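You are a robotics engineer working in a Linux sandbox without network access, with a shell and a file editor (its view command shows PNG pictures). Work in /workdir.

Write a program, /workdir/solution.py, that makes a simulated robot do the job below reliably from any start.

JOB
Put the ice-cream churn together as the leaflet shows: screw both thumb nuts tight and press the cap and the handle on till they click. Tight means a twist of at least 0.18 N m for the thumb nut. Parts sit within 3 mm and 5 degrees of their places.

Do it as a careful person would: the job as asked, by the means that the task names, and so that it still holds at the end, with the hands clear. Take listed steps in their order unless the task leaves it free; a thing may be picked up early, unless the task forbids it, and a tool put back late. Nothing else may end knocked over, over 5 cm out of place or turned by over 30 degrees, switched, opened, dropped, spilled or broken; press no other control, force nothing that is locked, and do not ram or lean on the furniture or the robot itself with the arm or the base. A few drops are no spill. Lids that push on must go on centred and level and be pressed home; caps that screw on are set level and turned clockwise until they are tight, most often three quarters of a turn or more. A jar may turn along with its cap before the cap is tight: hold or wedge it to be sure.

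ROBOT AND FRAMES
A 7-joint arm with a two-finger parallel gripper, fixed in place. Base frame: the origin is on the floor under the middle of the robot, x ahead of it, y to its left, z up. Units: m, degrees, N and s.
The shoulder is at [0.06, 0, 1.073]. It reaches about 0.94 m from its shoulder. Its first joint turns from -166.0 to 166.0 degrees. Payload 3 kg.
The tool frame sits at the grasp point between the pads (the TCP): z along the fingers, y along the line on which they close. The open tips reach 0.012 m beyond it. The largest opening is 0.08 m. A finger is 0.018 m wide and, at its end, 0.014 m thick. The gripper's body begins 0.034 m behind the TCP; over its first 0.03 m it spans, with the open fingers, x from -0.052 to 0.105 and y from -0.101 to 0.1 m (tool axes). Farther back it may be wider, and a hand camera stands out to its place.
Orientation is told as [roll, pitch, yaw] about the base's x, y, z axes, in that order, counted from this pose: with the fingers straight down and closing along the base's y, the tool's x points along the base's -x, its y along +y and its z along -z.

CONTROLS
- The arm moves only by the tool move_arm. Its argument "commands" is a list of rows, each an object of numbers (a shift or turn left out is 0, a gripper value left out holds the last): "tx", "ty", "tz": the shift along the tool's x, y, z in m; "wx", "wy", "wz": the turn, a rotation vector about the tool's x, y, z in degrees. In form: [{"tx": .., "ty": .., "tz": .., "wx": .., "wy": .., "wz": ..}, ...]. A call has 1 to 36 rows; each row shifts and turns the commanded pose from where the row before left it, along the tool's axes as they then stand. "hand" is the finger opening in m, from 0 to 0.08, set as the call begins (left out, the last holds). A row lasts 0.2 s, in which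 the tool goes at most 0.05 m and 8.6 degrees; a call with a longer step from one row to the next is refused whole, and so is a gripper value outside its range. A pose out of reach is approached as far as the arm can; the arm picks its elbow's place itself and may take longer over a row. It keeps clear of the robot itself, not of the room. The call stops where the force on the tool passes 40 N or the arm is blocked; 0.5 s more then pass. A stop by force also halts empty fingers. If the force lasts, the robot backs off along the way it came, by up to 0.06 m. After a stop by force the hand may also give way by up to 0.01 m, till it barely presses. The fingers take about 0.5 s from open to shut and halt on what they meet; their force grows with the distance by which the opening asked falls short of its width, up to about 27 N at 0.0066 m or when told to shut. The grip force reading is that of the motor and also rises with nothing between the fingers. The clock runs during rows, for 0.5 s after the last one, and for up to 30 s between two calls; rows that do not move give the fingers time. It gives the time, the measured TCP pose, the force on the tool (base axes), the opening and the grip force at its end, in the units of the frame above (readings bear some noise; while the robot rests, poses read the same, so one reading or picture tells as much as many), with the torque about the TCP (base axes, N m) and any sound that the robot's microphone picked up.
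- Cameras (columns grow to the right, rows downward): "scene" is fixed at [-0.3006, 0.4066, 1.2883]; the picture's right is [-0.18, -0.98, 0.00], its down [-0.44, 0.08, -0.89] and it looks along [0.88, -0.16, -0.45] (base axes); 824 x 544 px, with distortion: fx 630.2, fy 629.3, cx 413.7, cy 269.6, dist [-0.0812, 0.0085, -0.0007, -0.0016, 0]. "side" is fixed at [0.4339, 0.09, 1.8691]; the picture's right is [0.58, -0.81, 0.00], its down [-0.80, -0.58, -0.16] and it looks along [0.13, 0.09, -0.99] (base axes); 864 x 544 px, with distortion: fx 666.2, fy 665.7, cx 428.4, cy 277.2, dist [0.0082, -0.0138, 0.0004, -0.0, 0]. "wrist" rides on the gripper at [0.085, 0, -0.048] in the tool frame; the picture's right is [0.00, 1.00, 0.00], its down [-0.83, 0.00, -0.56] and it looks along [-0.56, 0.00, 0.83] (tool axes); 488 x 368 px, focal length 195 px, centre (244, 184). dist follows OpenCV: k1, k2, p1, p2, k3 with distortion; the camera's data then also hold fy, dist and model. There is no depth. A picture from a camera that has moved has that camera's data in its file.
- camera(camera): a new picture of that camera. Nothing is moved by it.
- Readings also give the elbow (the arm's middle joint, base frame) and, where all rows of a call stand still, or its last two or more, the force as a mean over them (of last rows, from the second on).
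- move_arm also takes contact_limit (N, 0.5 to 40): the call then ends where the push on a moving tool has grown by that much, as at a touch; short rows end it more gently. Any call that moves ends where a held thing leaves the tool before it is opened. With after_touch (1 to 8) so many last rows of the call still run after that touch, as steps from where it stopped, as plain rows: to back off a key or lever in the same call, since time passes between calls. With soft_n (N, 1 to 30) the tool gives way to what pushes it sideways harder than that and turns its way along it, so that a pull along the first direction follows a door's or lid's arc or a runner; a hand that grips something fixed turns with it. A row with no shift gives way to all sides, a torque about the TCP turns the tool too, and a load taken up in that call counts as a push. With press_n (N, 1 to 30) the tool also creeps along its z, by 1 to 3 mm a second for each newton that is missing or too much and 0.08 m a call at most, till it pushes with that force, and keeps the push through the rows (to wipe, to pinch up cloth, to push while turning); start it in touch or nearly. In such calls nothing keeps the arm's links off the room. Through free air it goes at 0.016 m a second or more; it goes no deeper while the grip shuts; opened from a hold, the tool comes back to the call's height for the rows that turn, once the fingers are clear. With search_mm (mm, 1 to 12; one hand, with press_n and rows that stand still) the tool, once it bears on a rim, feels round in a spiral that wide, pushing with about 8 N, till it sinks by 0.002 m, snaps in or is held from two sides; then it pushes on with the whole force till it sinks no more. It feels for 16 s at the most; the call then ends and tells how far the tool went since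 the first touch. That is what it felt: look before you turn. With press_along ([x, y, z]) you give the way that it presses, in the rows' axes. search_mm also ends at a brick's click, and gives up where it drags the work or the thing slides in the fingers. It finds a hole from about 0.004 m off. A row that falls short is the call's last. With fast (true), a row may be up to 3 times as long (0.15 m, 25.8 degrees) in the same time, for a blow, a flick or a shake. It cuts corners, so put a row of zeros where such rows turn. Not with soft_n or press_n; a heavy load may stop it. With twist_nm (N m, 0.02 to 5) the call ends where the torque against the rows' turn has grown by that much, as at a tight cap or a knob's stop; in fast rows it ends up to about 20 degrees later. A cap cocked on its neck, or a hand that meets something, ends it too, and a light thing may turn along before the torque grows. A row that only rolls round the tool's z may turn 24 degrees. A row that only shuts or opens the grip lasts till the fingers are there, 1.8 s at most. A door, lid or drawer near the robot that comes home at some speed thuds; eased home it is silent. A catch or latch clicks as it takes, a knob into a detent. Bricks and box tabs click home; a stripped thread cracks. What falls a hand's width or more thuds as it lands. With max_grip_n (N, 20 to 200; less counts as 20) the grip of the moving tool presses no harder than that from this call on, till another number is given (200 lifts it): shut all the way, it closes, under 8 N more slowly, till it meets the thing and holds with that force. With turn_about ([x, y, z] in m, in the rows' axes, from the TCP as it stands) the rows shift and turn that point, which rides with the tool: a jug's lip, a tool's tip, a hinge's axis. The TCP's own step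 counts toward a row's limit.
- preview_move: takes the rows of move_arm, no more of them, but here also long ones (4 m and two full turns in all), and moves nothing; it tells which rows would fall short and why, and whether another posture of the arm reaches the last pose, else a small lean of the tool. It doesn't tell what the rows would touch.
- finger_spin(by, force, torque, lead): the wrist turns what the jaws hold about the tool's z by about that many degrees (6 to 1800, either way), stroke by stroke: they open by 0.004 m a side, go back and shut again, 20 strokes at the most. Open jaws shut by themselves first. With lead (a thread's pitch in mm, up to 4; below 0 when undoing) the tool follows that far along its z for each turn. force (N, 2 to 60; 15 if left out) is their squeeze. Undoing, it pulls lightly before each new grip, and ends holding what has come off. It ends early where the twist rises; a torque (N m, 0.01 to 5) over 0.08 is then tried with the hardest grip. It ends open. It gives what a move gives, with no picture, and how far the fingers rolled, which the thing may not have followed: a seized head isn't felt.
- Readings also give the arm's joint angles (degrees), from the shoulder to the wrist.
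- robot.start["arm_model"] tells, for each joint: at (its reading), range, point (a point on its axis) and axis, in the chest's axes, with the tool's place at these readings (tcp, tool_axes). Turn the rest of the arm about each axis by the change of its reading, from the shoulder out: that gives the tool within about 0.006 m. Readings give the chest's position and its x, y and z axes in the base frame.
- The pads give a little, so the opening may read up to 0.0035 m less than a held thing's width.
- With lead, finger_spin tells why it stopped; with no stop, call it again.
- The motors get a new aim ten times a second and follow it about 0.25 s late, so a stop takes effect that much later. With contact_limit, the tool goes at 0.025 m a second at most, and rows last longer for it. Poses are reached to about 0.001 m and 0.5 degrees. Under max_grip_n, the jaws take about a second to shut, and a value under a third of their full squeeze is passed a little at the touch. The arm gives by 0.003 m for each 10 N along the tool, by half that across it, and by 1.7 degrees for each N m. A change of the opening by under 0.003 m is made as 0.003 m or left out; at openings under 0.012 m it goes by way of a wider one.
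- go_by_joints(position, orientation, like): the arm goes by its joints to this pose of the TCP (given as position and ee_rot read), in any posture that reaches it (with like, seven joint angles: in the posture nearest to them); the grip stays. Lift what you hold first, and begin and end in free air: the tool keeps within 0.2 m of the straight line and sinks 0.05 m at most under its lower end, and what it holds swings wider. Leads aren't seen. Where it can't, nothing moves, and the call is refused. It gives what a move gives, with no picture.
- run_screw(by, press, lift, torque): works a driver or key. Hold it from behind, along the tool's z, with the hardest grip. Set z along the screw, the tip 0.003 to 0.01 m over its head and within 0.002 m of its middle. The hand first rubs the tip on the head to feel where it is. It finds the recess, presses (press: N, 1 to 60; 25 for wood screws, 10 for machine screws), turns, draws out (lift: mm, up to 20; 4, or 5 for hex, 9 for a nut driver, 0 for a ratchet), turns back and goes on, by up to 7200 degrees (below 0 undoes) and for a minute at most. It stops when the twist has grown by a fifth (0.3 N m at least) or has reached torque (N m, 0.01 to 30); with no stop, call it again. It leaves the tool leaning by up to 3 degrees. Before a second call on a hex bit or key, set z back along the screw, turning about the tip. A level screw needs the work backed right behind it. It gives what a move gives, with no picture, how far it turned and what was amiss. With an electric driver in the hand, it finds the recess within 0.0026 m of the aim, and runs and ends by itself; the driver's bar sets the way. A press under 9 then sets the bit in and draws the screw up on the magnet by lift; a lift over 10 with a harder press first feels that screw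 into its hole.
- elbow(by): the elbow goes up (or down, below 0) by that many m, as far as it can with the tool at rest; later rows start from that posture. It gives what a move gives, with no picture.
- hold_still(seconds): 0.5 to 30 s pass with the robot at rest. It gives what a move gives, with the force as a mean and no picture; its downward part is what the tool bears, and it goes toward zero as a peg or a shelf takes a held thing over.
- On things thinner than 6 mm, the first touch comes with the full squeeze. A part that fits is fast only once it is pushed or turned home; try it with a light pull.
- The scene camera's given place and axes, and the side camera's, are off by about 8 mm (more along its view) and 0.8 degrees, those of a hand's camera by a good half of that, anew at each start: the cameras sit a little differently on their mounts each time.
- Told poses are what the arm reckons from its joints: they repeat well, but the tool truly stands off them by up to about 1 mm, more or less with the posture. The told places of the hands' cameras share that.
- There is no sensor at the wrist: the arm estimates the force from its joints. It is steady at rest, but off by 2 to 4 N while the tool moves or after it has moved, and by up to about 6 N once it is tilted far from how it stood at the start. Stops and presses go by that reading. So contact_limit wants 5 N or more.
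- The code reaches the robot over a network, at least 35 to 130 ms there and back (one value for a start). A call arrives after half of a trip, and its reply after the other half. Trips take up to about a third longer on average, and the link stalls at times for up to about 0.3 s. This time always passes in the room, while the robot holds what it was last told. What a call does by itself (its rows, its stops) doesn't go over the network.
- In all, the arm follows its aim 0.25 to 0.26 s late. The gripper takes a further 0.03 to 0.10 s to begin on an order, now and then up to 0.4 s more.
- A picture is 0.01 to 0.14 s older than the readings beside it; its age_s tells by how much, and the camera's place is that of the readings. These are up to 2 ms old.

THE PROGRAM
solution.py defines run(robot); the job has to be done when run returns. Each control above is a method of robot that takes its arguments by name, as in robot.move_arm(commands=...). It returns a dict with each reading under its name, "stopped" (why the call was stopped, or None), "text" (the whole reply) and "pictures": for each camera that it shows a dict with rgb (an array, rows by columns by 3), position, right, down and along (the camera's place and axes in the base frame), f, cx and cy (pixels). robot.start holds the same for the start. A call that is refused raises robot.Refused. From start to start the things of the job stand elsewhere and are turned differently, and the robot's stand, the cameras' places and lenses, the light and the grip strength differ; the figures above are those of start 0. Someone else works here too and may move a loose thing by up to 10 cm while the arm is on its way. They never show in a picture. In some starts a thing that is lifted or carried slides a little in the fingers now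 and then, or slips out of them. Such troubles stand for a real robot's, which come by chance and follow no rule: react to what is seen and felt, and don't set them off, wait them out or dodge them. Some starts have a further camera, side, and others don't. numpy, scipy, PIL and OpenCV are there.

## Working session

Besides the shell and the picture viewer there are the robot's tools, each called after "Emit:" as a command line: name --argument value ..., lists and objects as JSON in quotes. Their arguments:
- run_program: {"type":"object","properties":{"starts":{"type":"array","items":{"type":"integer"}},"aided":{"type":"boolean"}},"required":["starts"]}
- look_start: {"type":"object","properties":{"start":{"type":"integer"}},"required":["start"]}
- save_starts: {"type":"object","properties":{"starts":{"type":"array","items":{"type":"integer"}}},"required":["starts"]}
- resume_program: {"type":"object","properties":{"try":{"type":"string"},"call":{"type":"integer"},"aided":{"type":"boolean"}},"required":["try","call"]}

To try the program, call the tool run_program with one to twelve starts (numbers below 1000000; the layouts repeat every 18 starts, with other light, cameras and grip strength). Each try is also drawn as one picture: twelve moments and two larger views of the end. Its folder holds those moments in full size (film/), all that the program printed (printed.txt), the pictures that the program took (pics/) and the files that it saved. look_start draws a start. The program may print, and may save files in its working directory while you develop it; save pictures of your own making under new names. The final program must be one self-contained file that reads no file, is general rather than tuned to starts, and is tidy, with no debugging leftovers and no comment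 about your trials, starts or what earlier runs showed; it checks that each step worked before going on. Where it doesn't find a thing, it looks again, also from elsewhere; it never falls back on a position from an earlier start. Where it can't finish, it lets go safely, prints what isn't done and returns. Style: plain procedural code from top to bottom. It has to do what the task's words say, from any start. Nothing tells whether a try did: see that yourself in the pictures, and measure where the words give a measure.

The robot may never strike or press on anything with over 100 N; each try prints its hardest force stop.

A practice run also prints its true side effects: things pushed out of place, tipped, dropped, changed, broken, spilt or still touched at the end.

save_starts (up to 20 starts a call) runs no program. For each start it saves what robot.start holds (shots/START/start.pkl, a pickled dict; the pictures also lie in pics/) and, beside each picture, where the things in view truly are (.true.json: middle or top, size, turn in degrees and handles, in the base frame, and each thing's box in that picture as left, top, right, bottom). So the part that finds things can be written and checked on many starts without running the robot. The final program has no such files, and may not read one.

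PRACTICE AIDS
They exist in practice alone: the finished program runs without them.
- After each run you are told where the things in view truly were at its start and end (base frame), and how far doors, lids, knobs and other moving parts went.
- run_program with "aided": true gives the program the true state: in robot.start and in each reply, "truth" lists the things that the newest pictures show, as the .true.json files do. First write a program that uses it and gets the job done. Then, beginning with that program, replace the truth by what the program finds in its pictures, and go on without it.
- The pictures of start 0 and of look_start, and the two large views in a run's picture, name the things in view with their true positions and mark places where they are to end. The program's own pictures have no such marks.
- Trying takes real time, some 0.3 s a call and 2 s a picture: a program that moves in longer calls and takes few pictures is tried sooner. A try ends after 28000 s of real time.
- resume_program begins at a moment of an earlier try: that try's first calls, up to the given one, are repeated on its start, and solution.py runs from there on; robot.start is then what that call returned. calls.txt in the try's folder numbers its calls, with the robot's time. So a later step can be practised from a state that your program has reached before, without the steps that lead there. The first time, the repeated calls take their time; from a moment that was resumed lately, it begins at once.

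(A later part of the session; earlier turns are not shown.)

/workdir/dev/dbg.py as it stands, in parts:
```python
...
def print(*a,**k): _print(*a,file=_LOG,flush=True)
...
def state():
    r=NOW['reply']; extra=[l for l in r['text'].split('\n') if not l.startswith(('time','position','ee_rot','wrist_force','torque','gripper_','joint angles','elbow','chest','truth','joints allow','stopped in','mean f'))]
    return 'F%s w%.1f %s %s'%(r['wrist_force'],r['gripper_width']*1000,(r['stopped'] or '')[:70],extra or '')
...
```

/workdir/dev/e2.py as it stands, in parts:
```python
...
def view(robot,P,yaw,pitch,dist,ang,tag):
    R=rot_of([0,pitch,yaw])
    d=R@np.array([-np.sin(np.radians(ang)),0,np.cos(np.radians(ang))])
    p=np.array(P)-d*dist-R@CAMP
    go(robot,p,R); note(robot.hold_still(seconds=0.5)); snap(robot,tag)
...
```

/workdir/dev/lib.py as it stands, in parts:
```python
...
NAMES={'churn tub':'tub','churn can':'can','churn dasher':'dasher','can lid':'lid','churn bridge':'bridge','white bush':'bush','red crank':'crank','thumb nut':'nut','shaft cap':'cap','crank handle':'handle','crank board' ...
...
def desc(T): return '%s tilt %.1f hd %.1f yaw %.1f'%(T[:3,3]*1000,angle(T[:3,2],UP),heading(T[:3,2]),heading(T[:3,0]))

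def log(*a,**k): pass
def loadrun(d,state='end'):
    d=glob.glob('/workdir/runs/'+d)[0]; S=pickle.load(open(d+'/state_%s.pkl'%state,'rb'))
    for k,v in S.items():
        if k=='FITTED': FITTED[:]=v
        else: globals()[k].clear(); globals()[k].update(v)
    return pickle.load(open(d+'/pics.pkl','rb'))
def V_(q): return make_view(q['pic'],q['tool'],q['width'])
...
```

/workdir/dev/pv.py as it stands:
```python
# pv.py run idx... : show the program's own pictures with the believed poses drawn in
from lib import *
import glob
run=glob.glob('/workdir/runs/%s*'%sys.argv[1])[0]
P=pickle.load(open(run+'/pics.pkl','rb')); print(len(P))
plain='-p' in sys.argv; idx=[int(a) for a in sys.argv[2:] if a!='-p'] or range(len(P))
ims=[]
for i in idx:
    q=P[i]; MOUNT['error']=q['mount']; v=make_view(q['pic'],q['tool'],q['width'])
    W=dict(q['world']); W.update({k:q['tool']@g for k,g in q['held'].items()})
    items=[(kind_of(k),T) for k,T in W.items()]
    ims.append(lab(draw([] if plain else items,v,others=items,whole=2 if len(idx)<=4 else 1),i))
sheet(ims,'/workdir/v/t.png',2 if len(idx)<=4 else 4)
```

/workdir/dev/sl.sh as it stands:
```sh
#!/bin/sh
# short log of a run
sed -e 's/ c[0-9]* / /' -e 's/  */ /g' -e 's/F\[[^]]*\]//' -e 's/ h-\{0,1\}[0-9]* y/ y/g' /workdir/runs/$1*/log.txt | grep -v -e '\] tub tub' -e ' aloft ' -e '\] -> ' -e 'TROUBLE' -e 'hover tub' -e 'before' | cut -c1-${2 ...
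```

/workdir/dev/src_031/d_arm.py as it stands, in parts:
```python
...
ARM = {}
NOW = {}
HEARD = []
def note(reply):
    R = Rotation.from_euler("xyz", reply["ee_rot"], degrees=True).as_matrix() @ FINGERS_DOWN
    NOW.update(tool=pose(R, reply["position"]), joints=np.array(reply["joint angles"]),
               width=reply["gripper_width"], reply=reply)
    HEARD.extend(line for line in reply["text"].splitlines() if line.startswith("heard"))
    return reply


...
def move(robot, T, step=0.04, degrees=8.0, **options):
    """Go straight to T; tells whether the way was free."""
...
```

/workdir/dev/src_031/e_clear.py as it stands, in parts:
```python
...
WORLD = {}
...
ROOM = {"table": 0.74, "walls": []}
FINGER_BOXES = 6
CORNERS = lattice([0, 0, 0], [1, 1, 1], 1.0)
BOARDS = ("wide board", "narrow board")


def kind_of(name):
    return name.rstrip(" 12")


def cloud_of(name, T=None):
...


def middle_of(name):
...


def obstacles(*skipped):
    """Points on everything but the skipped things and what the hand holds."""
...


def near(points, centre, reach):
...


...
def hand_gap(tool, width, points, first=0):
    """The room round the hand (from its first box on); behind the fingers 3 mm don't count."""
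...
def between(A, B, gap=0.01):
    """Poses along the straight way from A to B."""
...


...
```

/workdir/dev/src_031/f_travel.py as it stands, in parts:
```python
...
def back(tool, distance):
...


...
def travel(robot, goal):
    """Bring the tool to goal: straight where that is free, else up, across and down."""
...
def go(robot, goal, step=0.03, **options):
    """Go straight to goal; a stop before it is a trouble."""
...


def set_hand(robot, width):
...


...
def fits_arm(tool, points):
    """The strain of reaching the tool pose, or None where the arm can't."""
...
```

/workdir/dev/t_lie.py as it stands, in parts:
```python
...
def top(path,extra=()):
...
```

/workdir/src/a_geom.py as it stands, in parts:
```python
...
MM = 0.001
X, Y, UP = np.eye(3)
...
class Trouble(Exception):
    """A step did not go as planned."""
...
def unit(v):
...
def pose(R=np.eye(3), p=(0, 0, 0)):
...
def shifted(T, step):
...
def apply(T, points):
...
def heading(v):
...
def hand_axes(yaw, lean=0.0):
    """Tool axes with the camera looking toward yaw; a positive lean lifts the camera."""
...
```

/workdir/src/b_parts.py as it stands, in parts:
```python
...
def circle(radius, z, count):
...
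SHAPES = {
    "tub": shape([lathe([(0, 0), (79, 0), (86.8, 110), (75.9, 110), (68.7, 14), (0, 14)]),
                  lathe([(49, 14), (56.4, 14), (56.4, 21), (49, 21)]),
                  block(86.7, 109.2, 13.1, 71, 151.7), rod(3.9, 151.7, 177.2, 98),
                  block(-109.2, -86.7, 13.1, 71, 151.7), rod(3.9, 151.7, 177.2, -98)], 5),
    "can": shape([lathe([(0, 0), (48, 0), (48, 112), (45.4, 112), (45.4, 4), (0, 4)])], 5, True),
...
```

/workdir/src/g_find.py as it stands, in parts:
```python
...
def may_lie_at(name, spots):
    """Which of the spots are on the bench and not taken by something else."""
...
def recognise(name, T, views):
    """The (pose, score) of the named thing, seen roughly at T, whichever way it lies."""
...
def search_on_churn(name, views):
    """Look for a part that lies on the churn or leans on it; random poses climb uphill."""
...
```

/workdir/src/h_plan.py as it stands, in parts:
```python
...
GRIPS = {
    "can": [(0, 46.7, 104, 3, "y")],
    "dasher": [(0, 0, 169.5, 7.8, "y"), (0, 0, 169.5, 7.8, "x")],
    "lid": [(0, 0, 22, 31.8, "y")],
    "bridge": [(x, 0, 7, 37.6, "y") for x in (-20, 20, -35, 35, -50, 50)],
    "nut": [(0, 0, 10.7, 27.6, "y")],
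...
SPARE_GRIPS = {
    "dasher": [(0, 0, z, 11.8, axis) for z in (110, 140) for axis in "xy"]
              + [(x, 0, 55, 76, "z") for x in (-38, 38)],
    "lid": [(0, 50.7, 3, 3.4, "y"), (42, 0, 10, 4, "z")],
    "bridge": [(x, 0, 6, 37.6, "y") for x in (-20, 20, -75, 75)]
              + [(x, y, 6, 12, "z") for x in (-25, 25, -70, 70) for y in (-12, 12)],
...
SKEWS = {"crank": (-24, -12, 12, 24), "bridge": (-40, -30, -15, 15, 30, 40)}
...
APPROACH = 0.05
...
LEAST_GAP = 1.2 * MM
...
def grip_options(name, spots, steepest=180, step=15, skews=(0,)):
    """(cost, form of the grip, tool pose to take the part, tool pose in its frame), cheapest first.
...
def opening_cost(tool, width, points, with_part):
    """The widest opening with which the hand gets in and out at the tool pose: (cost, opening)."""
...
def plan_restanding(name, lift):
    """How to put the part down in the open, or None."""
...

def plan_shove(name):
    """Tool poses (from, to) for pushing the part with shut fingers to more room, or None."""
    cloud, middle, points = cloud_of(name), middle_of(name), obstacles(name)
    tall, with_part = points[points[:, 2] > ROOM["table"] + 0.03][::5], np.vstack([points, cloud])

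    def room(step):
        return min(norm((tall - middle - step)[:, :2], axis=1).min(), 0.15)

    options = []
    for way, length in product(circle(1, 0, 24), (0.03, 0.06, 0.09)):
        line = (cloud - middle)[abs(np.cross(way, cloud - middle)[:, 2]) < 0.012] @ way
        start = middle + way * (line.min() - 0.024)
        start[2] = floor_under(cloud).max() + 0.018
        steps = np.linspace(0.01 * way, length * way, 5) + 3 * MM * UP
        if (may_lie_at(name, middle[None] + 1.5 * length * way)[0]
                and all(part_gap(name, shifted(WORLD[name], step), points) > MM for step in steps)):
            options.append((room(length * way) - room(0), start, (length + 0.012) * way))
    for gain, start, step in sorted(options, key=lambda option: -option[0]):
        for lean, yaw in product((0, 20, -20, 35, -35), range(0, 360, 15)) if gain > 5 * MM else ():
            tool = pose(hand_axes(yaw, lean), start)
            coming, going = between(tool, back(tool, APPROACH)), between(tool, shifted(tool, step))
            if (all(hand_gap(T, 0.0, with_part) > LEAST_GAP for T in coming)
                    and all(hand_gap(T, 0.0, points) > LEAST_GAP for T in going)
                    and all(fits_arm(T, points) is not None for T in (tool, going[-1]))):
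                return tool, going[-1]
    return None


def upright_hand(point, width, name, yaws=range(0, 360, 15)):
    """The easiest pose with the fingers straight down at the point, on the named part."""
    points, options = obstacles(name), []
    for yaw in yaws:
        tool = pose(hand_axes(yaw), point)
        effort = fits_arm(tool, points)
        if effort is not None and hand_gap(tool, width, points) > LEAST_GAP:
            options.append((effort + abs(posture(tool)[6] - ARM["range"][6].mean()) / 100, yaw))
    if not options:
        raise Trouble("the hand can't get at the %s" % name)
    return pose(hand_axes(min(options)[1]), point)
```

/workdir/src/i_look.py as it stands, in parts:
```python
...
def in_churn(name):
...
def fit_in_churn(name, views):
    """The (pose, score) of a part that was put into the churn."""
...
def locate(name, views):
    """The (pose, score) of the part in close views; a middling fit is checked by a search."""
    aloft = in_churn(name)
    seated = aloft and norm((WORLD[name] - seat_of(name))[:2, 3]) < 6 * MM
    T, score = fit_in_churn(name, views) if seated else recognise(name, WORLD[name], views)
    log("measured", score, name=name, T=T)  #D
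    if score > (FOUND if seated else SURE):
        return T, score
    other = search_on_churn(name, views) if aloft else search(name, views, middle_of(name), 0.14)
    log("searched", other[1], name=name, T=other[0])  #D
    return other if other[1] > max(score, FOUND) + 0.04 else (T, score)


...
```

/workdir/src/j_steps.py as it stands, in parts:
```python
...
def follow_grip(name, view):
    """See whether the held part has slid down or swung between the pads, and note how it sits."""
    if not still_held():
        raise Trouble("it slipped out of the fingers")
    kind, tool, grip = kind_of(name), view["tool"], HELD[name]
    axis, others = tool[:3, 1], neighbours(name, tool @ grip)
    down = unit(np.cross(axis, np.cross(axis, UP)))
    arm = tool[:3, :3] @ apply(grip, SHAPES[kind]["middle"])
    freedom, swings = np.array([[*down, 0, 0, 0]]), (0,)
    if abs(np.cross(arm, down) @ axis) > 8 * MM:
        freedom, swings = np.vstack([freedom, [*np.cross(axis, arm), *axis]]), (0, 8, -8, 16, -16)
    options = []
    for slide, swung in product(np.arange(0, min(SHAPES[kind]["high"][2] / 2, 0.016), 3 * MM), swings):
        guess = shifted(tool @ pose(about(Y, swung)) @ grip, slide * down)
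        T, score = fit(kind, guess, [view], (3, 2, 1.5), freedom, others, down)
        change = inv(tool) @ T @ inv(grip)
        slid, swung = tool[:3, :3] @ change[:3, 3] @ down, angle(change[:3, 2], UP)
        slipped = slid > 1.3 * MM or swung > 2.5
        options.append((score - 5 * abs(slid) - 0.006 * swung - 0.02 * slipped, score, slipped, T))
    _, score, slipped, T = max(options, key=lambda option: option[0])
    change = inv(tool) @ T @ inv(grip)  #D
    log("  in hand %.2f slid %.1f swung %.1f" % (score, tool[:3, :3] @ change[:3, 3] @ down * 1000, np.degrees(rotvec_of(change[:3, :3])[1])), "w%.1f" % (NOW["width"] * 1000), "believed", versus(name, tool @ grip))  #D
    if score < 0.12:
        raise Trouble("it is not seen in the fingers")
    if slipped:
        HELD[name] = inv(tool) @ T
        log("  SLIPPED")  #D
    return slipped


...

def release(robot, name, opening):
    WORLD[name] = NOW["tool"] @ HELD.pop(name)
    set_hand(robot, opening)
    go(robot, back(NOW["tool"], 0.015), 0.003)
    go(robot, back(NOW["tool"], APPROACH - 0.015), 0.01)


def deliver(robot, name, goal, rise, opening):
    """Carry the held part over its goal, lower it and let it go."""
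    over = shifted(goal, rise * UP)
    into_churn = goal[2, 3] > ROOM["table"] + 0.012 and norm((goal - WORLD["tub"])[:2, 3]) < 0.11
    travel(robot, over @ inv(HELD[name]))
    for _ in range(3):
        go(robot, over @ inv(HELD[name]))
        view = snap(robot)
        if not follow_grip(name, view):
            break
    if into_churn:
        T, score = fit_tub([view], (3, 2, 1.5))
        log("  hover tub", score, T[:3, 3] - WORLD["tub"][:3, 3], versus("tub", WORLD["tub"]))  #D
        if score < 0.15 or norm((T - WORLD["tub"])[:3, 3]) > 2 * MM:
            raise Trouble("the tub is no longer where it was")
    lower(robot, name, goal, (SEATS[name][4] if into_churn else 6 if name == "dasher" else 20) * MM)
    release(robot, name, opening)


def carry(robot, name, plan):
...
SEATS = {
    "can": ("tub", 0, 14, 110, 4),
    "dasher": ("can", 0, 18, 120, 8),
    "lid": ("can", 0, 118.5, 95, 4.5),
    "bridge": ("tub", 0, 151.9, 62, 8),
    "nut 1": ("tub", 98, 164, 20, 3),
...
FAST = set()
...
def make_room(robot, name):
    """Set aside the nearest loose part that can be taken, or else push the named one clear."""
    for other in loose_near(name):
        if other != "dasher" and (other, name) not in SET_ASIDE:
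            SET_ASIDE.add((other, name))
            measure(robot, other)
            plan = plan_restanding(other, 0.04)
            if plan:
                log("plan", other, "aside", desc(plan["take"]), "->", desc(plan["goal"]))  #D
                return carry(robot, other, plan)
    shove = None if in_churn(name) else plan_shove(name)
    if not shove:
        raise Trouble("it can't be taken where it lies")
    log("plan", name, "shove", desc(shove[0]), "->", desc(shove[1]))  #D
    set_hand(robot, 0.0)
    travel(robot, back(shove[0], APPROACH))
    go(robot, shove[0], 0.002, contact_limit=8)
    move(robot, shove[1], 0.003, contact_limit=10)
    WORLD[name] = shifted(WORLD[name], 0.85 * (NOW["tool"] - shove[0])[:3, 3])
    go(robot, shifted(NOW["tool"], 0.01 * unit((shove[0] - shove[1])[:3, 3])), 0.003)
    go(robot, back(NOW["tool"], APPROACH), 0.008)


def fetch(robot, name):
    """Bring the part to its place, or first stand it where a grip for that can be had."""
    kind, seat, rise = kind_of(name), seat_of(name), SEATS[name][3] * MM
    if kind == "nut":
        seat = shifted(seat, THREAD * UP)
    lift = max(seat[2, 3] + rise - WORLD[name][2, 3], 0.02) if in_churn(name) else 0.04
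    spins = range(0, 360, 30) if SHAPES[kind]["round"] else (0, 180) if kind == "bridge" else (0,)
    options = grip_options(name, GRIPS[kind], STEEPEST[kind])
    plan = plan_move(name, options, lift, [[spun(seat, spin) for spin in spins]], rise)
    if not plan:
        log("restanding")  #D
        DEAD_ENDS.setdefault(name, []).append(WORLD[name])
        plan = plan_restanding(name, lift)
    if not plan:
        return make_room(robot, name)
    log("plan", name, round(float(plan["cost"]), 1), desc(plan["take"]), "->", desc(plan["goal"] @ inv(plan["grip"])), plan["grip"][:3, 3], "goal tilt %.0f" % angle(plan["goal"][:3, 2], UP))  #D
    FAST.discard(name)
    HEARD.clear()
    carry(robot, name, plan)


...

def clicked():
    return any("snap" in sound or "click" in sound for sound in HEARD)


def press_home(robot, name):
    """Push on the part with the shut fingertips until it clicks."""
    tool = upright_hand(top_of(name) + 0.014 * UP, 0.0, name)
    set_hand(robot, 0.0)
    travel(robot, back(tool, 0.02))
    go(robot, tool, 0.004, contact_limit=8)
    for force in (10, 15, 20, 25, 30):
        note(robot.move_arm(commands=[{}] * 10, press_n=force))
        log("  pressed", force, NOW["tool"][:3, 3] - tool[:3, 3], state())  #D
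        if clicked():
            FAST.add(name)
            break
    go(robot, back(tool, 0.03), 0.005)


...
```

```bash
cd /workdir; python3 - <<'E'
import re
p='src/j_steps.py'; s=open(p).read()
s=s.replace('''    arm = tool[:3, :3] @ apply(grip, SHAPES[kind]["middle"])
    freedom, swings = np.array([[*down, 0, 0, 0]]), (0,)
    if abs(np.cross(arm, down) @ axis) > 8 * MM:
''','''    arm = tool[:3, :3] @ apply(grip, SHAPES[kind]["middle"])
    sight, small = unit(tool[:3, 3] + arm - view["T"][:3, 3]), kind in SMALL
    freedom, swings = np.array([[*down, 0, 0, 0]]), (0,)
    end_on = small and abs(sight @ (tool @ grip)[:3, 2]) > 0.9
    if abs(np.cross(arm, down) @ axis) > 8 * MM and not end_on:
''')
s=s.replace('''    if score < 0.12:
        raise Trouble("it is not seen in the fingers")
    if slipped:
''','''    if score < (0.23 if small else 0.12):
        raise Trouble("it is not seen in the fingers")
    slipped = slipped and not (small and sight @ down > 0.94)
    if slipped:
''')
s=s.replace('''def release(robot, name, opening):''','''def press(robot, name):
    """Push down ever harder, until the part clicks."""
    start = NOW["tool"]
    for force in (10, 15, 20, 25, 30):
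        note(robot.move_arm(commands=[{}] * 10, press_n=force, press_along=(-start[2, :3]).tolist()))
        log("  pressed", force, NOW["tool"][:3, 3] - start[:3, 3], state())  #D
        if any("snap" in sound or "click" in sound for sound in HEARD):
            return FAST.add(name)
        if (start - NOW["tool"])[2, 3] > 0.015:
            return


def release(robot, name, opening):''')
s=s.replace('''(SEATS[name][4] if into_churn else 6 if name == "dasher" else 20) * MM)
''','''(SEATS[name][4] if into_churn else 6 if name == "dasher" else 20) * MM)
    if into_churn and name == "cap":
        press(robot, name)
''')
s=s.replace('''def clicked():
    return any("snap" in sound or "click" in sound for sound in HEARD)


''','')
a=s.index('    for force in (10, 15, 20, 25, 30):\n        note(robot.move_arm(commands=[{}] * 10, press_n=force))'); b=s.index('    go(robot, back(tool, 0.03), 0.005)\n',a)
s=s[:a]+'    press(robot, name)\n'+s[b:]
open(p,'w').write(s)
p='src/e_clear.py'; s=open(p).read()
s=s.replace('BOARDS = ("wide board", "narrow board")\n','BOARDS = ("wide board", "narrow board")\nSMALL = ("nut", "bush", "cap", "handle")\n')
open(p,'w').write(s)
E
cd dev; cat t_rec.py; cat > t_x.py <<'E'
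from lib import *
P=loadrun('037_start85','crank')
for last in (103,):
    q=P[last]; WORLD.clear(); WORLD.update(q['world']); V=[V_(p) for p in P[last-2:last+1]]
    t=[t for t in q['truth'] if NAMES.get(t['name'])=='cap'][0]; print(t)
    for f in (fit_in_churn('cap',V),recognise('cap',WORLD['cap'],V),search_on_churn('cap',V)):
        print(f[1],desc(f[0]),(apply(f[0],SHAPES['cap']['middle'])-t['centre'])*1000)
E
OMP_NUM_THREADS=1 python3 t_x.py; cd ..; grep -h -B1 "off seat" runs/03[017]*/log.txt | grep measured | awk '{ z=$0; if (match($0,/\[[-0-9. ]*\] t/)) print $5, ($5=="nut"?$7:$6), substr($0,RSTART,RLENGTH) }' | awk '{gsub(/[\[\]]/," "); if ($5>880 || ($1=="can"&&$5>752) || ($1=="dasher" && $5>755) || ($1=="lid" && $5>800)) print $1,$2}' | sort | awk '{a[$1]=a[$1]" "$2} END {for(k in a) print k,a[k]}'
```

```text
# t_rec.py run:name:last ... : recognise again in the 3 close views ending at last
from lib import *
ims=[]
for a in sys.argv[1:]:
    run,name,b=a.split(':'); b=int(b); P=loadrun(run+'*'); WORLD.clear(); WORLD.update(P[b]['world']); HELD.clear()
    V=[V_(q) for q in P[b-2:b+1]]; t0=time.time(); T,s=locate(name,V); t=truth_of(P[b-2:b+1],name,T); k=kind_of(name)
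    print(a,'%.2f'%s,desc(T),'err',((apply(T,SHAPES[k]['middle'])-t['centre'])*1000).round(),t['tilt'],t['yaw'],'%.1fs'%(time.time()-t0))
    ims+=[draw([(k,T)],v,others=neighbours(name,T),size=220) for v in V]
sheet(ims,'/workdir/v/t.png',6)
{'name': 'shaft cap', 'centre': [0.516, 0.293, 0.946], 'size': [0.02, 0.02, 0.017], 'yaw': -25.0, 'tilt': 42, 'foot_top_z': [0.931, 0.962]}
0.2732471464756352 [516.95 292.19 936.15] tilt 18.0 hd -163.7 yaw 149.2 [-1.6  -1.53 -1.78]
0.40585332224045545 [512.04 288.91 941.03] tilt 42.7 hd 39.0 yaw -50.5 [ 0.54 -0.49  1.28]
0.4090500823162881 [512.11 288.9  940.97] tilt 42.4 hd 39.4 yaw -50.8 [ 0.57 -0.49  1.25]
can  0.47 0.50 0.51 0.51 0.51 0.52 0.52 0.52 0.52 0.52 0.52 0.53 0.53 0.53 0.54 0.54 0.57 0.58 0.58 0.64 0.65 0.65 0.66 0.66 0.66 0.66 0.66 0.66 0.66 0.66 0.66 0.66 0.67 0.67 0.67 0.67 0.67 0.67 0.67 0.68 0.68 0.69 0.69 0.69 0.69 0.69 0.69 0.70 0.70 0.70 0.70 0.70 0.71 0.71 0.71 0.71 0.71 0.71 0.71
cap  0.27 0.45 0.46 0.47 0.52 0.55 0.56 0.57 0.57 0.57 0.58 0.58 0.59 0.59 0.62
nut  0.54 0.55 0.55 0.59 0.60 0.60 0.60 0.61 0.61 0.61 0.62 0.62 0.63 0.63 0.65 0.65 0.65 0.66 0.66 0.66 0.66 0.67 0.67 0.67 0.67 0.67 0.68 0.68 0.69 0.69 0.69 0.69 0.70 0.70 0.70 0.70 0.71 0.72 0.73 0.74
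lid  0.42 0.54 0.54 0.58 0.58 0.60 0.60 0.63 0.65 0.66 0.67 0.70
bush  0.56 0.61 0.63 0.65 0.67 0.67 0.67 0.68 0.68 0.68 0.68 0.69 0.69 0.69 0.69 0.69 0.69 0.69 0.70 0.70 0.71 0.72 0.72
dasher  0.31 0.35 0.35 0.42 0.43 0.43 0.46 0.47 0.48 0.48 0.50 0.51
crank  0.51 0.52 0.57 0.58 0.59 0.59 0.60 0.61 0.64
bridge  0.49 0.50 0.51 0.56 0.57 0.57 0.58 0.58 0.60 0.60 0.62 0.63 0.67
handle  0.44 0.46 0.47 0.48 0.53 0.53 0.54 0.55 0.55 0.56 0.56 0.57 0.58 0.59
```

```bash
cd /workdir; sed -i 's/    if score > (FOUND if seated else SURE):/    if score > (FOUND if seated and name == "dasher" else SURE):/' src/i_look.py; cd dev; cat t_lie.py; sh sl.sh 037_start87 170 | sed -n '/saved lid/,$p' | head -40
```

```text
from lib import *
from collections import Counter
def top(path,extra=()):
    im=np.full((800,1000,3),255,np.uint8); c=WORLD['tub'][:2,3]; R=WORLD['tub'][:2,:2]
    def px(p): q=(p[:,:2]-c)@R*900; return np.int32(np.c_[500+q[:,0],420-q[:,1]])
    for n in WORLD:
        for p,u in zip(cloud_of(n)[::2],px(cloud_of(n)[::2])): cv2.circle(im,tuple(map(int,u)),0,(int(min(255,(p[2]-.74)*1200)),90,0),-1)
    cv2.circle(im,tuple(map(int,px(ARM['point'][:1])[0])),8,(0,0,255),-1)
    for pts in extra:
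        for u in px(pts): cv2.circle(im,tuple(map(int,u)),2,(0,0,255),-1)
    cv2.imwrite(path,im); return im
if __name__=='__main__':
  ims=[]
  for r,name in (('031_start59','dasher'),('031_start66','dasher')):
    loadrun(r); ims.append(top('/tmp/a.png'))
    far=obstacles(name); pts=near(far,WORLD[name][:3,3],.33); wp=np.vstack([pts,cloud_of(name)]); C=Counter()
    for cost,form,take,grip in grip_options(name,180):
        w=form[0][3]*MM
        why='palm' if hand_gap(take,w,pts,FINGER_BOXES)<LEAST_GAP else 'open' if not opening_cost(take,w,pts,wp) else 'arm' if fits_arm(take,far) is None else 'ok'
        C[form[0][2],form[1],why]+=1
    print(sorted(C.items())); print([len(g) for g in open_places(name)],free_spot(name))
  cv2.imwrite('/workdir/v/t.png',np.hstack([im[100:650,150:850] for im in ims]))
saved lid t= 523.6
[541 p68] measured bridge 0.16 [844.3 312.1 776.8] t123.2 y-55.3 | err [-27.8 -16.7 27.5] true t0 y125.0
[541 p68] searched bridge 0.59 [868.3 327.5 739.5] t0.4 y-55.3 | err [ 0.3 1.5 -0.5] true t0 y125.0
[574 p71] measured bridge 0.58 [868.3 327.3 739.5] t0.2 y-55.3 | err [ 0.3 1.3 -0.5] true t0 y125.0
[574 p71] off seat bridge [ 323.4 -104.4 -151.6] 0.17 -14.52
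[574 p71] restanding 
[620 p74] measured handle 0.42 [790.3 257. 760.3] t86.5 y176.2 | err [-0.1 1.9 -0.4] true t86 y-16.0
[620 p74] plan handle aside [789.6 292. 765.4] t178.5 y91.1 -> [288.5 511.5 751.5] t16.0 y135.0
[645 p75] shut [-0. 0. 0.5]  w24.6 
[649 p76] in hand 0.29 slid 0.2 swung 0.8 w24.6 believed | err [-0.3 2. -0.5] true t86 y-17.0
[654 p76] REFUSED joints [ 22.9 55.8 -1.9 41.7 0.4 83.1 110.8] [ 87.8 49.8 -0.1 72.1 -47. 110.4 -41.8]
[666 p77] in hand 0.35 slid 0.5 swung 0.0 w24.6 believed | err [-1.3 0.7 -2.3] true t15 y147.0
[674 p77] lowered 0 [-0.7 -0.3 -1.3]  w24.6 stopped in row 35: the force on the tool changed by as much as was ask 
[698 p80] measured bridge 0.60 [868.3 327.3 739.4] t0.1 y-55.3 | err [ 0.3 1.3 -0.6] true t0 y125.0
[698 p80] off seat bridge [ 323.4 -104.3 -151.7] 0.07 -14.52
[698 p80] restanding 
[741 p83] measured nut 2 0.47 [752.1 240.5 749.7] t0.4 y112.5 | err [ 0.1 1.6 -0.3] true t0 y-57.0
[741 p83] plan nut 2 aside [752.1 240.6 766.4] t179.6 y-81.9 -> [115.9 645.9 739.2] t0.0 y180.0
[756 p84] shut [ 0.3 -0.1 -0.1]  w27.1 
[760 p85] in hand 0.69 slid 0.2 swung 0.0 w27.1 believed | err [ 0.1 1.7 -0.3] true t0 y-57.0
[770 p86] in hand 0.57 slid 0.5 swung 0.0 w27.1 believed | err [-1.5 -0. -0.5] true t1 y25.0
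[777 p86] lowered 0 [-0.1 -0.3 0.7]  w27.1 stopped in row 35: the force on the tool changed by as much as was ask 
[798 p89] measured bridge 0.61 [868.3 327.5 739.4] t0.1 y-55.3 | err [ 0.3 1.5 -0.6] true t0 y125.0
[798 p89] off seat bridge [ 323.4 -104.2 -151.8] 0.12 -14.52
[798 p89] restanding 
bridge: it can't be taken where it lies; trying again
[845 p92] measured bridge 0.61 [868.5 327.5 739. ] t0.4 y-55.3 | err [ 0.4 1.5 -1. ] true t0 y125.0
[871 p95] off seat bridge [ 323.5 -104.1 -152.1] 0.36 -14.54
[871 p95] restanding 
[871 p95] plan bridge shove [789.5 373.1 757.2] t145.0 y75.0 -> [825.9 352.1 757.2] t145.0 y75.0
[940 p98] measured bridge 0.57 [898.1 309.2 740.2] t0.3 y-57.3 | err [-0.9 1.1 0.2] true t0 y123.0
[940 p98] off seat bridge [ 353.2 -122.5 -150.9] 0.27 -16.62
[940 p98] restanding 
bridge: it can't be taken where it lies; trying again
[994 p101] measured bridge 0.62 [898.8 309.5 739.2] t0.6 y-57.5 | err [-0.3 1.4 -0.8] true t0 y123.0
[1015 p104] off seat bridge [ 353.7 -122.1 -151.9] 0.58 -16.64
[1015 p104] restanding 
bridge: it can't be taken where it lies; trying again
[1062 p107] measured bridge 0.60 [898.5 309.4 739.6] t0.5 y-57.4 | err [-0.5 1.4 -0.4] true t0 y123.0
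[1084 p110] off seat bridge [ 353.6 -122.4 -151.5] 0.55 -16.56
```

```bash
cd /workdir/dev; cat > t_x.py <<'E'
from t_lie import *
ims=[]
for r,name,i in (('037_start87','bridge',71),('037_start74','dasher',None)):
    P=loadrun(r)
    if i: WORLD.clear(); WORLD.update(P[i+1]['world'])
    print(r,desc(WORLD[name]),desc(WORLD['tub']),desc(WORLD['leaflet']),ARM['point'][0])
    ims.append(top('/tmp/a.png')); kind=kind_of(name)
    far=obstacles(name); pts=near(far,WORLD[name][:3,3],.33); wp=np.vstack([pts,cloud_of(name)]); C=Counter()
    for cost,form,take,grip in grip_options(name,GRIPS[kind]+SPARE_GRIPS[kind],180,15,SKEWS.get(kind,(0,))):
        if form[3] or form[4] not in (0,9): continue
        w=form[0][3]*MM
        why='palm' if hand_gap(take,w,pts,FINGER_BOXES)<LEAST_GAP else 'open' if not opening_cost(take,w,pts,wp) else 'arm' if fits_arm(take,far) is None else 'ok'
        C[form[0],why]+=1
    for k in sorted(C): print('  ',k,C[k])
cv2.imwrite('/workdir/v/t.png',np.hstack([im[50:800,0:1000] for im in ims]))
E
OMP_NUM_THREADS=1 python3 t_x.py; sh sl.sh 037_start74 170 | sed -n '/saved can/,$p' | head -24
```

```text
037_start87 [868.26 327.29 739.51] tilt 0.2 hd 37.4 yaw -55.3 [544.9  431.69 739.22] tilt 0.0 hd 0.0 yaw -40.7 [735.86 575.21 739.81] tilt 36.0 hd 49.4 yaw -40.6 [0.06 0.   1.07]
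   ((-75, 0, 6, 37.6, 'y'), 'arm') 59
   ((-75, 0, 6, 37.6, 'y'), 'open') 151
   ((-75, 0, 6, 37.6, 'y'), 'palm') 342
   ((-50, 0, 7, 37.6, 'y'), 'arm') 104
   ((-50, 0, 7, 37.6, 'y'), 'open') 147
   ((-50, 0, 7, 37.6, 'y'), 'palm') 301
   ((-35, 0, 7, 37.6, 'y'), 'arm') 107
   ((-35, 0, 7, 37.6, 'y'), 'open') 160
   ((-35, 0, 7, 37.6, 'y'), 'palm') 285
   ((-20, 0, 6, 37.6, 'y'), 'arm') 60
   ((-20, 0, 6, 37.6, 'y'), 'open') 197
   ((-20, 0, 6, 37.6, 'y'), 'palm') 295
   ((-20, 0, 7, 37.6, 'y'), 'arm') 107
   ((-20, 0, 7, 37.6, 'y'), 'open') 157
   ((-20, 0, 7, 37.6, 'y'), 'palm') 288
   ((20, 0, 6, 37.6, 'y'), 'arm') 60
   ((20, 0, 6, 37.6, 'y'), 'open') 216
   ((20, 0, 6, 37.6, 'y'), 'palm') 276
   ((20, 0, 7, 37.6, 'y'), 'arm') 108
   ((20, 0, 7, 37.6, 'y'), 'open') 177
   ((20, 0, 7, 37.6, 'y'), 'palm') 267
   ((35, 0, 7, 37.6, 'y'), 'arm') 108
   ((35, 0, 7, 37.6, 'y'), 'open') 183
   ((35, 0, 7, 37.6, 'y'), 'palm') 261
   ((50, 0, 7, 37.6, 'y'), 'arm') 106
   ((50, 0, 7, 37.6, 'y'), 'open') 185
   ((50, 0, 7, 37.6, 'y'), 'palm') 261
   ((75, 0, 6, 37.6, 'y'), 'arm') 60
   ((75, 0, 6, 37.6, 'y'), 'open') 249
   ((75, 0, 6, 37.6, 'y'), 'palm') 243
037_start74 [507.19 644.12 745.36] tilt 89.5 hd -32.4 yaw -122.3 [558.06 468.33 739.95] tilt 0.0 hd 0.0 yaw -47.8 [701.22 583.95 740.54] tilt 36.0 hd 59.0 yaw -31.0 [ 0.06 -0.    1.07]
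   ((-38, 0, 55, 76, 'z'), 'palm') 88
   ((0, 0, 110, 11.8, 'x'), 'palm') 92
   ((0, 0, 140, 11.8, 'x'), 'palm') 92
   ((0, 0, 169.5, 7.8, 'x'), 'palm') 92
   ((38, 0, 55, 76, 'z'), 'palm') 88
saved can t= 185.3
[203 p27] measured dasher 0.49 [337. 666.5 750. ] t0.2 y-52.3 | err [-0.3 -0.5 -0.5] true t0 y-52.0
[203 p27] off seat dasher [-220.5 198.8 -7.9] 0.21 -4.55
[203 p27] plan dasher 0.10 [336.4 666.5 922.5] t179.8 y-142.3 -> [557.2 467.7 930.5] t180.0 y-137.7 [ -0. -0. 172.5] goal tilt 0
[220 p28] shut [-0.3 0.1 0.2]  w7.8 
[224 p29] in hand 0.53 slid -0.3 swung 0.0 w7.8 believed | err [-0.5 -0.5 0.1] true t0 y-52.0
[227 p29] carry: the arm was stopped on its way  w0.0 the held thing left the tool; the commanded pose is now the measured o ['heard: thud', 'stopped: the held thing left
dasher: the arm was stopped on its way; trying again
[282 p44] find again dasher 0.55 [0.55] [507.8 643.6 746.2] t89.4 y-122.4 | err [-0.2 -1. 1.3] true t90 y-122.0
[331 p47] measured dasher 0.52 [507.1 644.2 745.4] t89.6 y-122.3 | err [-0.8 -0.3 0.1] true t90 y-122.0
[355 p50] measured can 0.66 [557.3 467.6 754.2] t0.1 y143.4 | err [-0.8 -0.3 0.2] true t0 y-132.0
[355 p50] off seat dasher [ 28. 126.9 -104.4] 89.57 -74.59
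[355 p50] restanding 
dasher: it can't be taken where it lies; trying again
[381 p53] measured dasher 0.51 [507.1 644. 745.3] t89.4 y-122.3 | err [-0.7 -0.5 0.3] true t90 y-122.0
[405 p56] measured can 0.66 [557.6 467.4 754.4] t0.2 y169.7 | err [-0.6 -0.4 0.4] true t0 y-132.0
[405 p56] off seat dasher [ 28. 126.8 -104.2] 89.43 -74.57
[405 p56] restanding 
dasher: it can't be taken where it lies; trying again
[430 p59] measured dasher 0.50 [507. 644. 745.7] t89.4 y-122.3 | err [-0.8 -0.4 0.6] true t90 y-122.0
[455 p62] measured can 0.67 [557.4 467.6 754.3] t0.1 y-124.3 | err [-0.7 -0.3 0.3] true t0 y-132.0
[455 p62] off seat dasher [ 28. 126.8 -103.9] 89.44 -74.40
[455 p62] restanding 
dasher: it can't be taken where it lies; trying again
```

View /workdir/v/t.png

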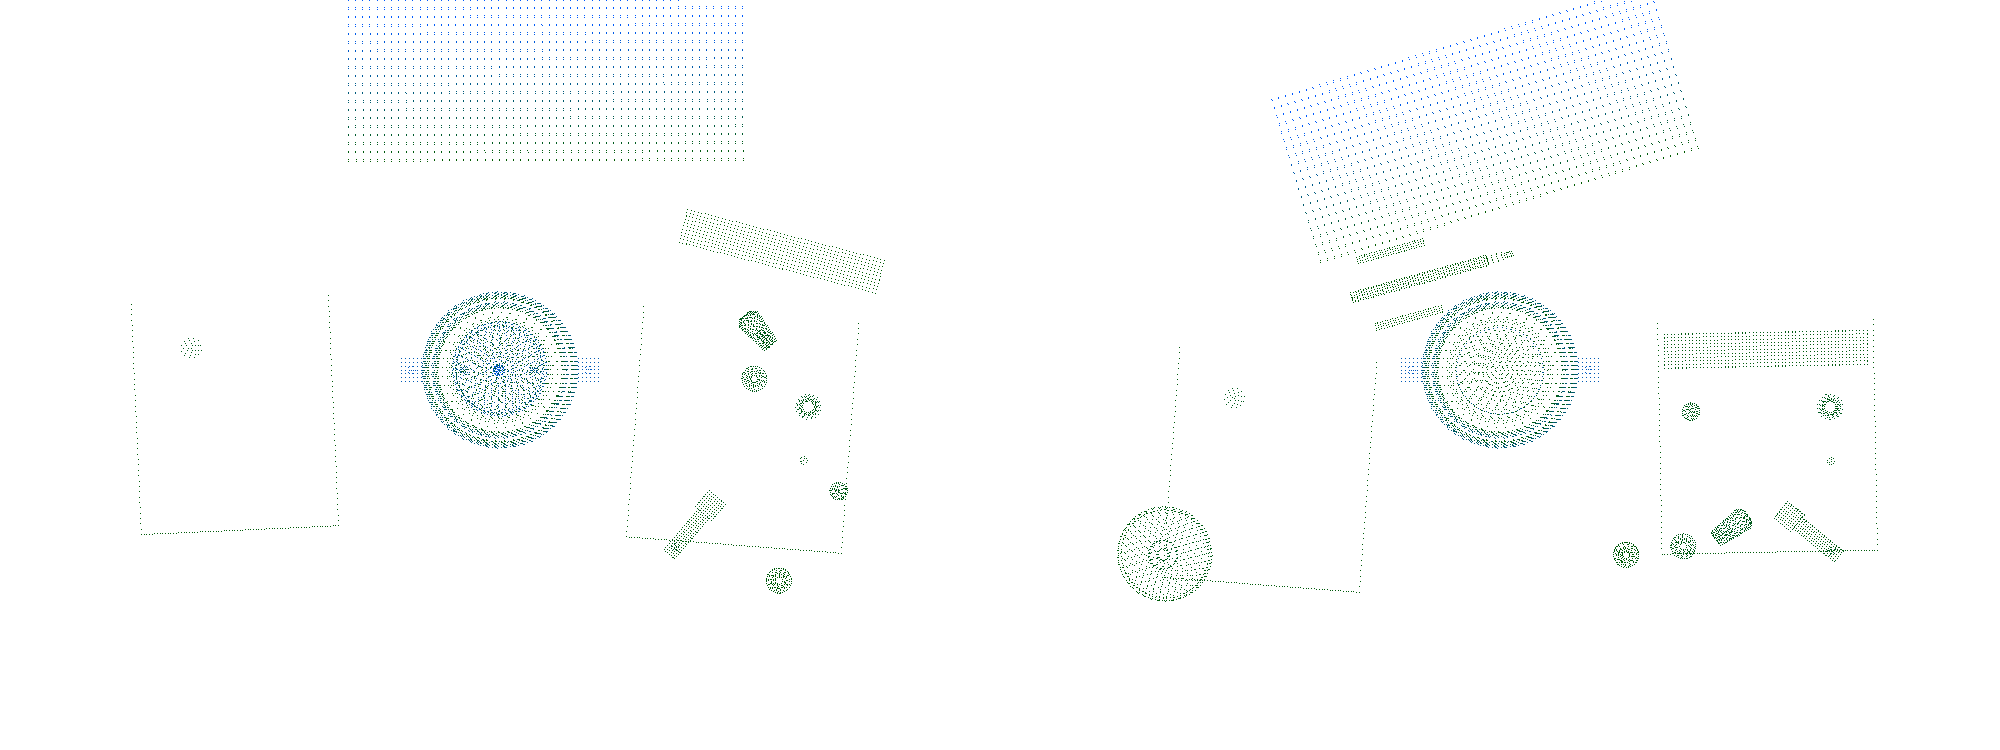

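```bash
cd /workdir; python3 - <<'E'
p='src/h_plan.py'; s=open(p).read()
a=s.index('def plan_shove'); b=s.index('def upright_hand')
s=s[:a]+'''def crowding(name, spots):
    """How hard the part would be to take at each spot, for things near it and an awkward reach."""
    gaps = [cdist(spots, cloud_of(other)[::3]).min(1) + 0.1 * (kind_of(other) in SMALL)
            for other in set(WORLD) - {name, *BOARDS}]
    gaps += [(spots - spot) @ outward for spot, outward in ROOM["walls"]]
    reach = norm((spots - ARM["point"][0])[:, :2], axis=1)
    return (np.maximum(0.15 - np.array(gaps), 0).sum(0)
            + 2 * np.maximum(abs(reach - 0.53) - 0.2, 0))


def touches(name):
    """(spot, lean, tool pose) of the ways to set the shut fingertips on top of the part."""
    cloud, points = cloud_of(name), near(obstacles(name), middle_of(name), 0.4)
    with_part = np.vstack([points, cloud])
    highest = np.where(cdist(cloud[:, :2], cloud[:, :2]) < 0.012, cloud[:, 2], 0).max(1)
    tops, found = cloud[cloud[:, 2] > highest - 1.5 * MM], []
    while len(tops):
        close = norm(tops - tops[0], axis=1) < 0.02
        spot, tops = tops[close].mean(0), tops[~close]
        for lean, yaw in product((0, 15, -15, 30, -30, 45), range(0, 360, 15)):
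            tip = np.array([-9 * np.sign(lean), 0, 12]) * MM
            tool = pose(hand_axes(yaw, lean), spot + 3 * MM * UP) @ pose(p=-tip)
            if (hand_gap(shifted(tool, -4 * MM * UP), 0.0, points) > LEAST_GAP
                    and all(hand_gap(T, 0.0, with_part) > 0.5 * MM
                            for T in between(tool, back(tool, APPROACH), 0.025))):
                found.append((spot, lean, tool))
    return found


def plan_drag(name):
    """Tool poses (from, to) for dragging the part to more room under the fingertips, or None."""
    cloud, middle, points = cloud_of(name), middle_of(name), obstacles(name)
    tree, steps = cKDTree(points), np.vstack([circle(r, 0, 36) for r in (0.03, 0.06, 0.09)])
    least = min(tree.query(cloud)[0].min() - MM, 3 * MM)
    gains = crowding(name, middle[None]) - crowding(name, middle + steps)
    useful = (gains > 5 * MM) & may_lie_at(name, middle + steps + 0.04 * unit(steps))
    contacts, options = touches(name), []
    for gain, step in zip(gains[useful], steps[useful]):
        if all(tree.query(cloud + k * step)[0].min() > least for k in np.linspace(0, 1, 12)):
            for spot, lean, tool in contacts:
                ahead, aside = (spot - middle) @ unit(step), np.cross(spot - middle, unit(step))[2]
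                cost = 0.3 * abs(aside) + 0.3 * max(-ahead, 0) + abs(lean) / 3000 - gain
                options.append((cost, tool, shifted(tool, step)))
    for _, start, end in sorted(options, key=lambda option: option[0])[:5000]:
        way = [shifted(T, -4 * MM * UP) for T in between(end, start, 0.015)]
        if (all(hand_gap(T, 0.0, points) > LEAST_GAP for T in way)
                and all(fits_arm(T, points) is not None for T in (start, end))):
            return start, end
    return None


'''+s[b:]
open(p,'w').write(s)
p='src/j_steps.py'; s=open(p).read()
a=s.index('    shove = None if in_churn'); b=s.index('def fetch')
s=s[:a]+'''    drag = None if in_churn(name) else plan_drag(name)
    if not drag:
        raise Trouble("it can't be taken where it lies")
    start, end = drag
    log("plan", name, "drag", desc(start), "->", desc(end))  #D
    set_hand(robot, 0.0)
    travel(robot, back(start, APPROACH))
    go(robot, start, 0.002, contact_limit=8)
    move(robot, shifted(start, -8 * MM * UP), MM, contact_limit=5)
    log("  touched", (NOW["tool"] - start)[:3, 3], state())  #D
    move(robot, shifted(NOW["tool"], (end - start)[:3, 3]), 0.003,
         press_n=5, press_along=(-start[2, :3]).tolist())
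    log("  dragged", (NOW["tool"] - start)[:3, 3], state())  #D
    WORLD[name] = shifted(WORLD[name], (NOW["tool"] - start)[:3, 3] * [1, 1, 0])
    go(robot, back(NOW["tool"], APPROACH), 0.005)


'''+s[b:]
s=s.replace("or else push the named one clear.","or else drag the named one clear.")
open(p,'w').write(s)
E
cd dev; cat > t_x.py <<'E'
from t_lie import *
ims=[]
for r,name,i in (('037_start87','bridge',71),('037_start74','dasher',None)):
    P=loadrun(r)
    if i: WORLD.clear(); WORLD.update(P[i+1]['world'])
    t0=time.time(); c=touches(name); print(len(c),time.time()-t0); d=plan_drag(name); print(time.time()-t0, d and [desc(T) for T in d])
    ex=[]
    if d:
        step=(d[1]-d[0])[:3,3]; ex=[np.linspace(d[0][:3,3],d[1][:3,3],9),cloud_of(name)[::20]+step]
    ims.append(top('/tmp/a.png',ex))
    if d:
        WORLD[name]=shifted(WORLD[name],step); print('plan after',plan_restanding(name,.04) is not None)
cv2.imwrite('/workdir/v/t.png',np.hstack([im[50:650,100:950] for im in ims]))
E
OMP_NUM_THREADS=1 python3 t_x.py; grep -n -e " 33[01]\.[0-9] s" ../runs/037_start74/calls.txt; grep -n -e " 57[34]\.[0-9] s" ../runs/037_start87/calls.txt
```

```text
3479 5.54702091217041
57.506200551986694 ['[821.64 372.23 769.44] tilt 150.0 hd 75.0 yaw 75.0', '[765.26 392.75 769.44] tilt 150.0 hd 75.0 yaw 75.0']
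plan after True
5 1.0198099613189697
2.9693450927734375 None
185:185 330.1 s move_arm
186:186 331.2 s hold_still
187:187 331.3 s camera
309:309 573.5 s move_arm
310:310 574.5 s hold_still
311:311 574.6 s camera
```

View /workdir/v/t.png

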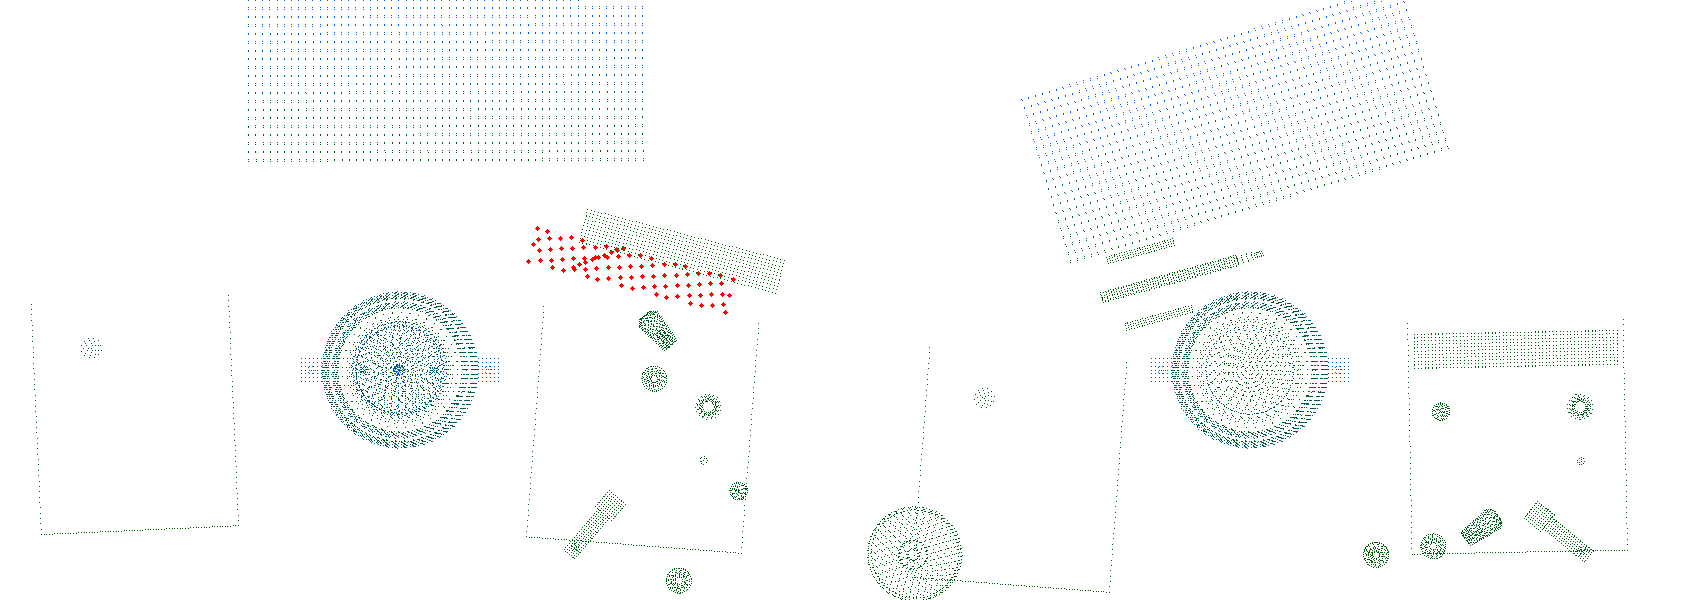

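```bash
cd /workdir/dev; cat > t_x.py <<'E'
from t_lie import *
P=loadrun('037_start74'); name='dasher'
I=inv(WORLD['tub'])
for spot,lean,tool in touches(name): print(apply(I,spot)*1000,lean,heading((I@tool)[:3,1])-90,fits_arm(tool,obstacles(name)))
cloud, middle, points = cloud_of(name), middle_of(name), obstacles(name)
tree, steps = cKDTree(points), np.vstack([circle(r, 0, 36) for r in (0.03, 0.06, 0.09)])
least = min(tree.query(cloud)[0].min() - MM, 3 * MM); print(least)
gains = crowding(name, middle[None]) - crowding(name, middle + steps); ok=may_lie_at(name, middle + steps + 0.04 * unit(steps))
for g,s,o in zip(gains,steps,ok):
    m=min(tree.query(cloud + k * s)[0].min() for k in np.linspace(0, 1, 12))
    if m>least-.002 : print(I[:3,:3]@s*1000,'%.1f'%(g*1000),o,'%.1f'%(m*1000))
E
OMP_NUM_THREADS=1 python3 t_x.py | head -60; OMP_NUM_THREADS=1 python3 pv.py 037_start74 45 46 47 51
```

```text
[-155.72   81.83   10.85] 0 -42.18373193261878 None
[-155.72   81.83   10.85] 30 -252.18373193261885 None
[-155.72   81.83   10.85] 30 -237.18373193261877 None
[-135.86   87.32   11.02] 30 -267.1837319326189 None
[-116.     92.82   11.19] 30 -267.1837319326189 None
0.003
[-29.98   1.14   0.  ] 20.0 True 1.2
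[-29.72  -4.08   0.  ] 27.8 True 3.8
[-28.56  -9.18   0.  ] 34.6 True 6.7
[-26.53 -14.     0.  ] 40.4 True 6.7
[-23.7  -18.39   0.  ] 44.9 True 6.7
[-20.15 -22.23   0.  ] 47.8 True 6.7
[-15.98 -25.39   0.  ] 49.2 True 6.7
[-11.33 -27.78   0.  ] 48.5 True 4.3
[28.56  9.18  0.  ] -25.6 True 2.3
[26.53 14.    0.  ] -30.2 True 3.7
[-59.44  -8.16   0.  ] 61.8 True 1.8
[-57.12 -18.36   0.  ] 77.7 True 6.7
[-53.07 -28.     0.  ] 90.9 True 3.6
[-47.4  -36.79   0.  ] 101.7 True 3.2
[-40.29 -44.46   0.  ] 109.0 True 3.1
[57.12 18.36  0.  ] -38.8 True 1.7
[-85.68 -27.54   0.  ] 124.6 True 3.5
[-79.6 -42.    0. ] 148.7 True 3.0
[-71.1  -55.18   0.  ] 168.1 True 2.2
[85.68 27.54  0.  ] -39.9 True 1.6
123
```

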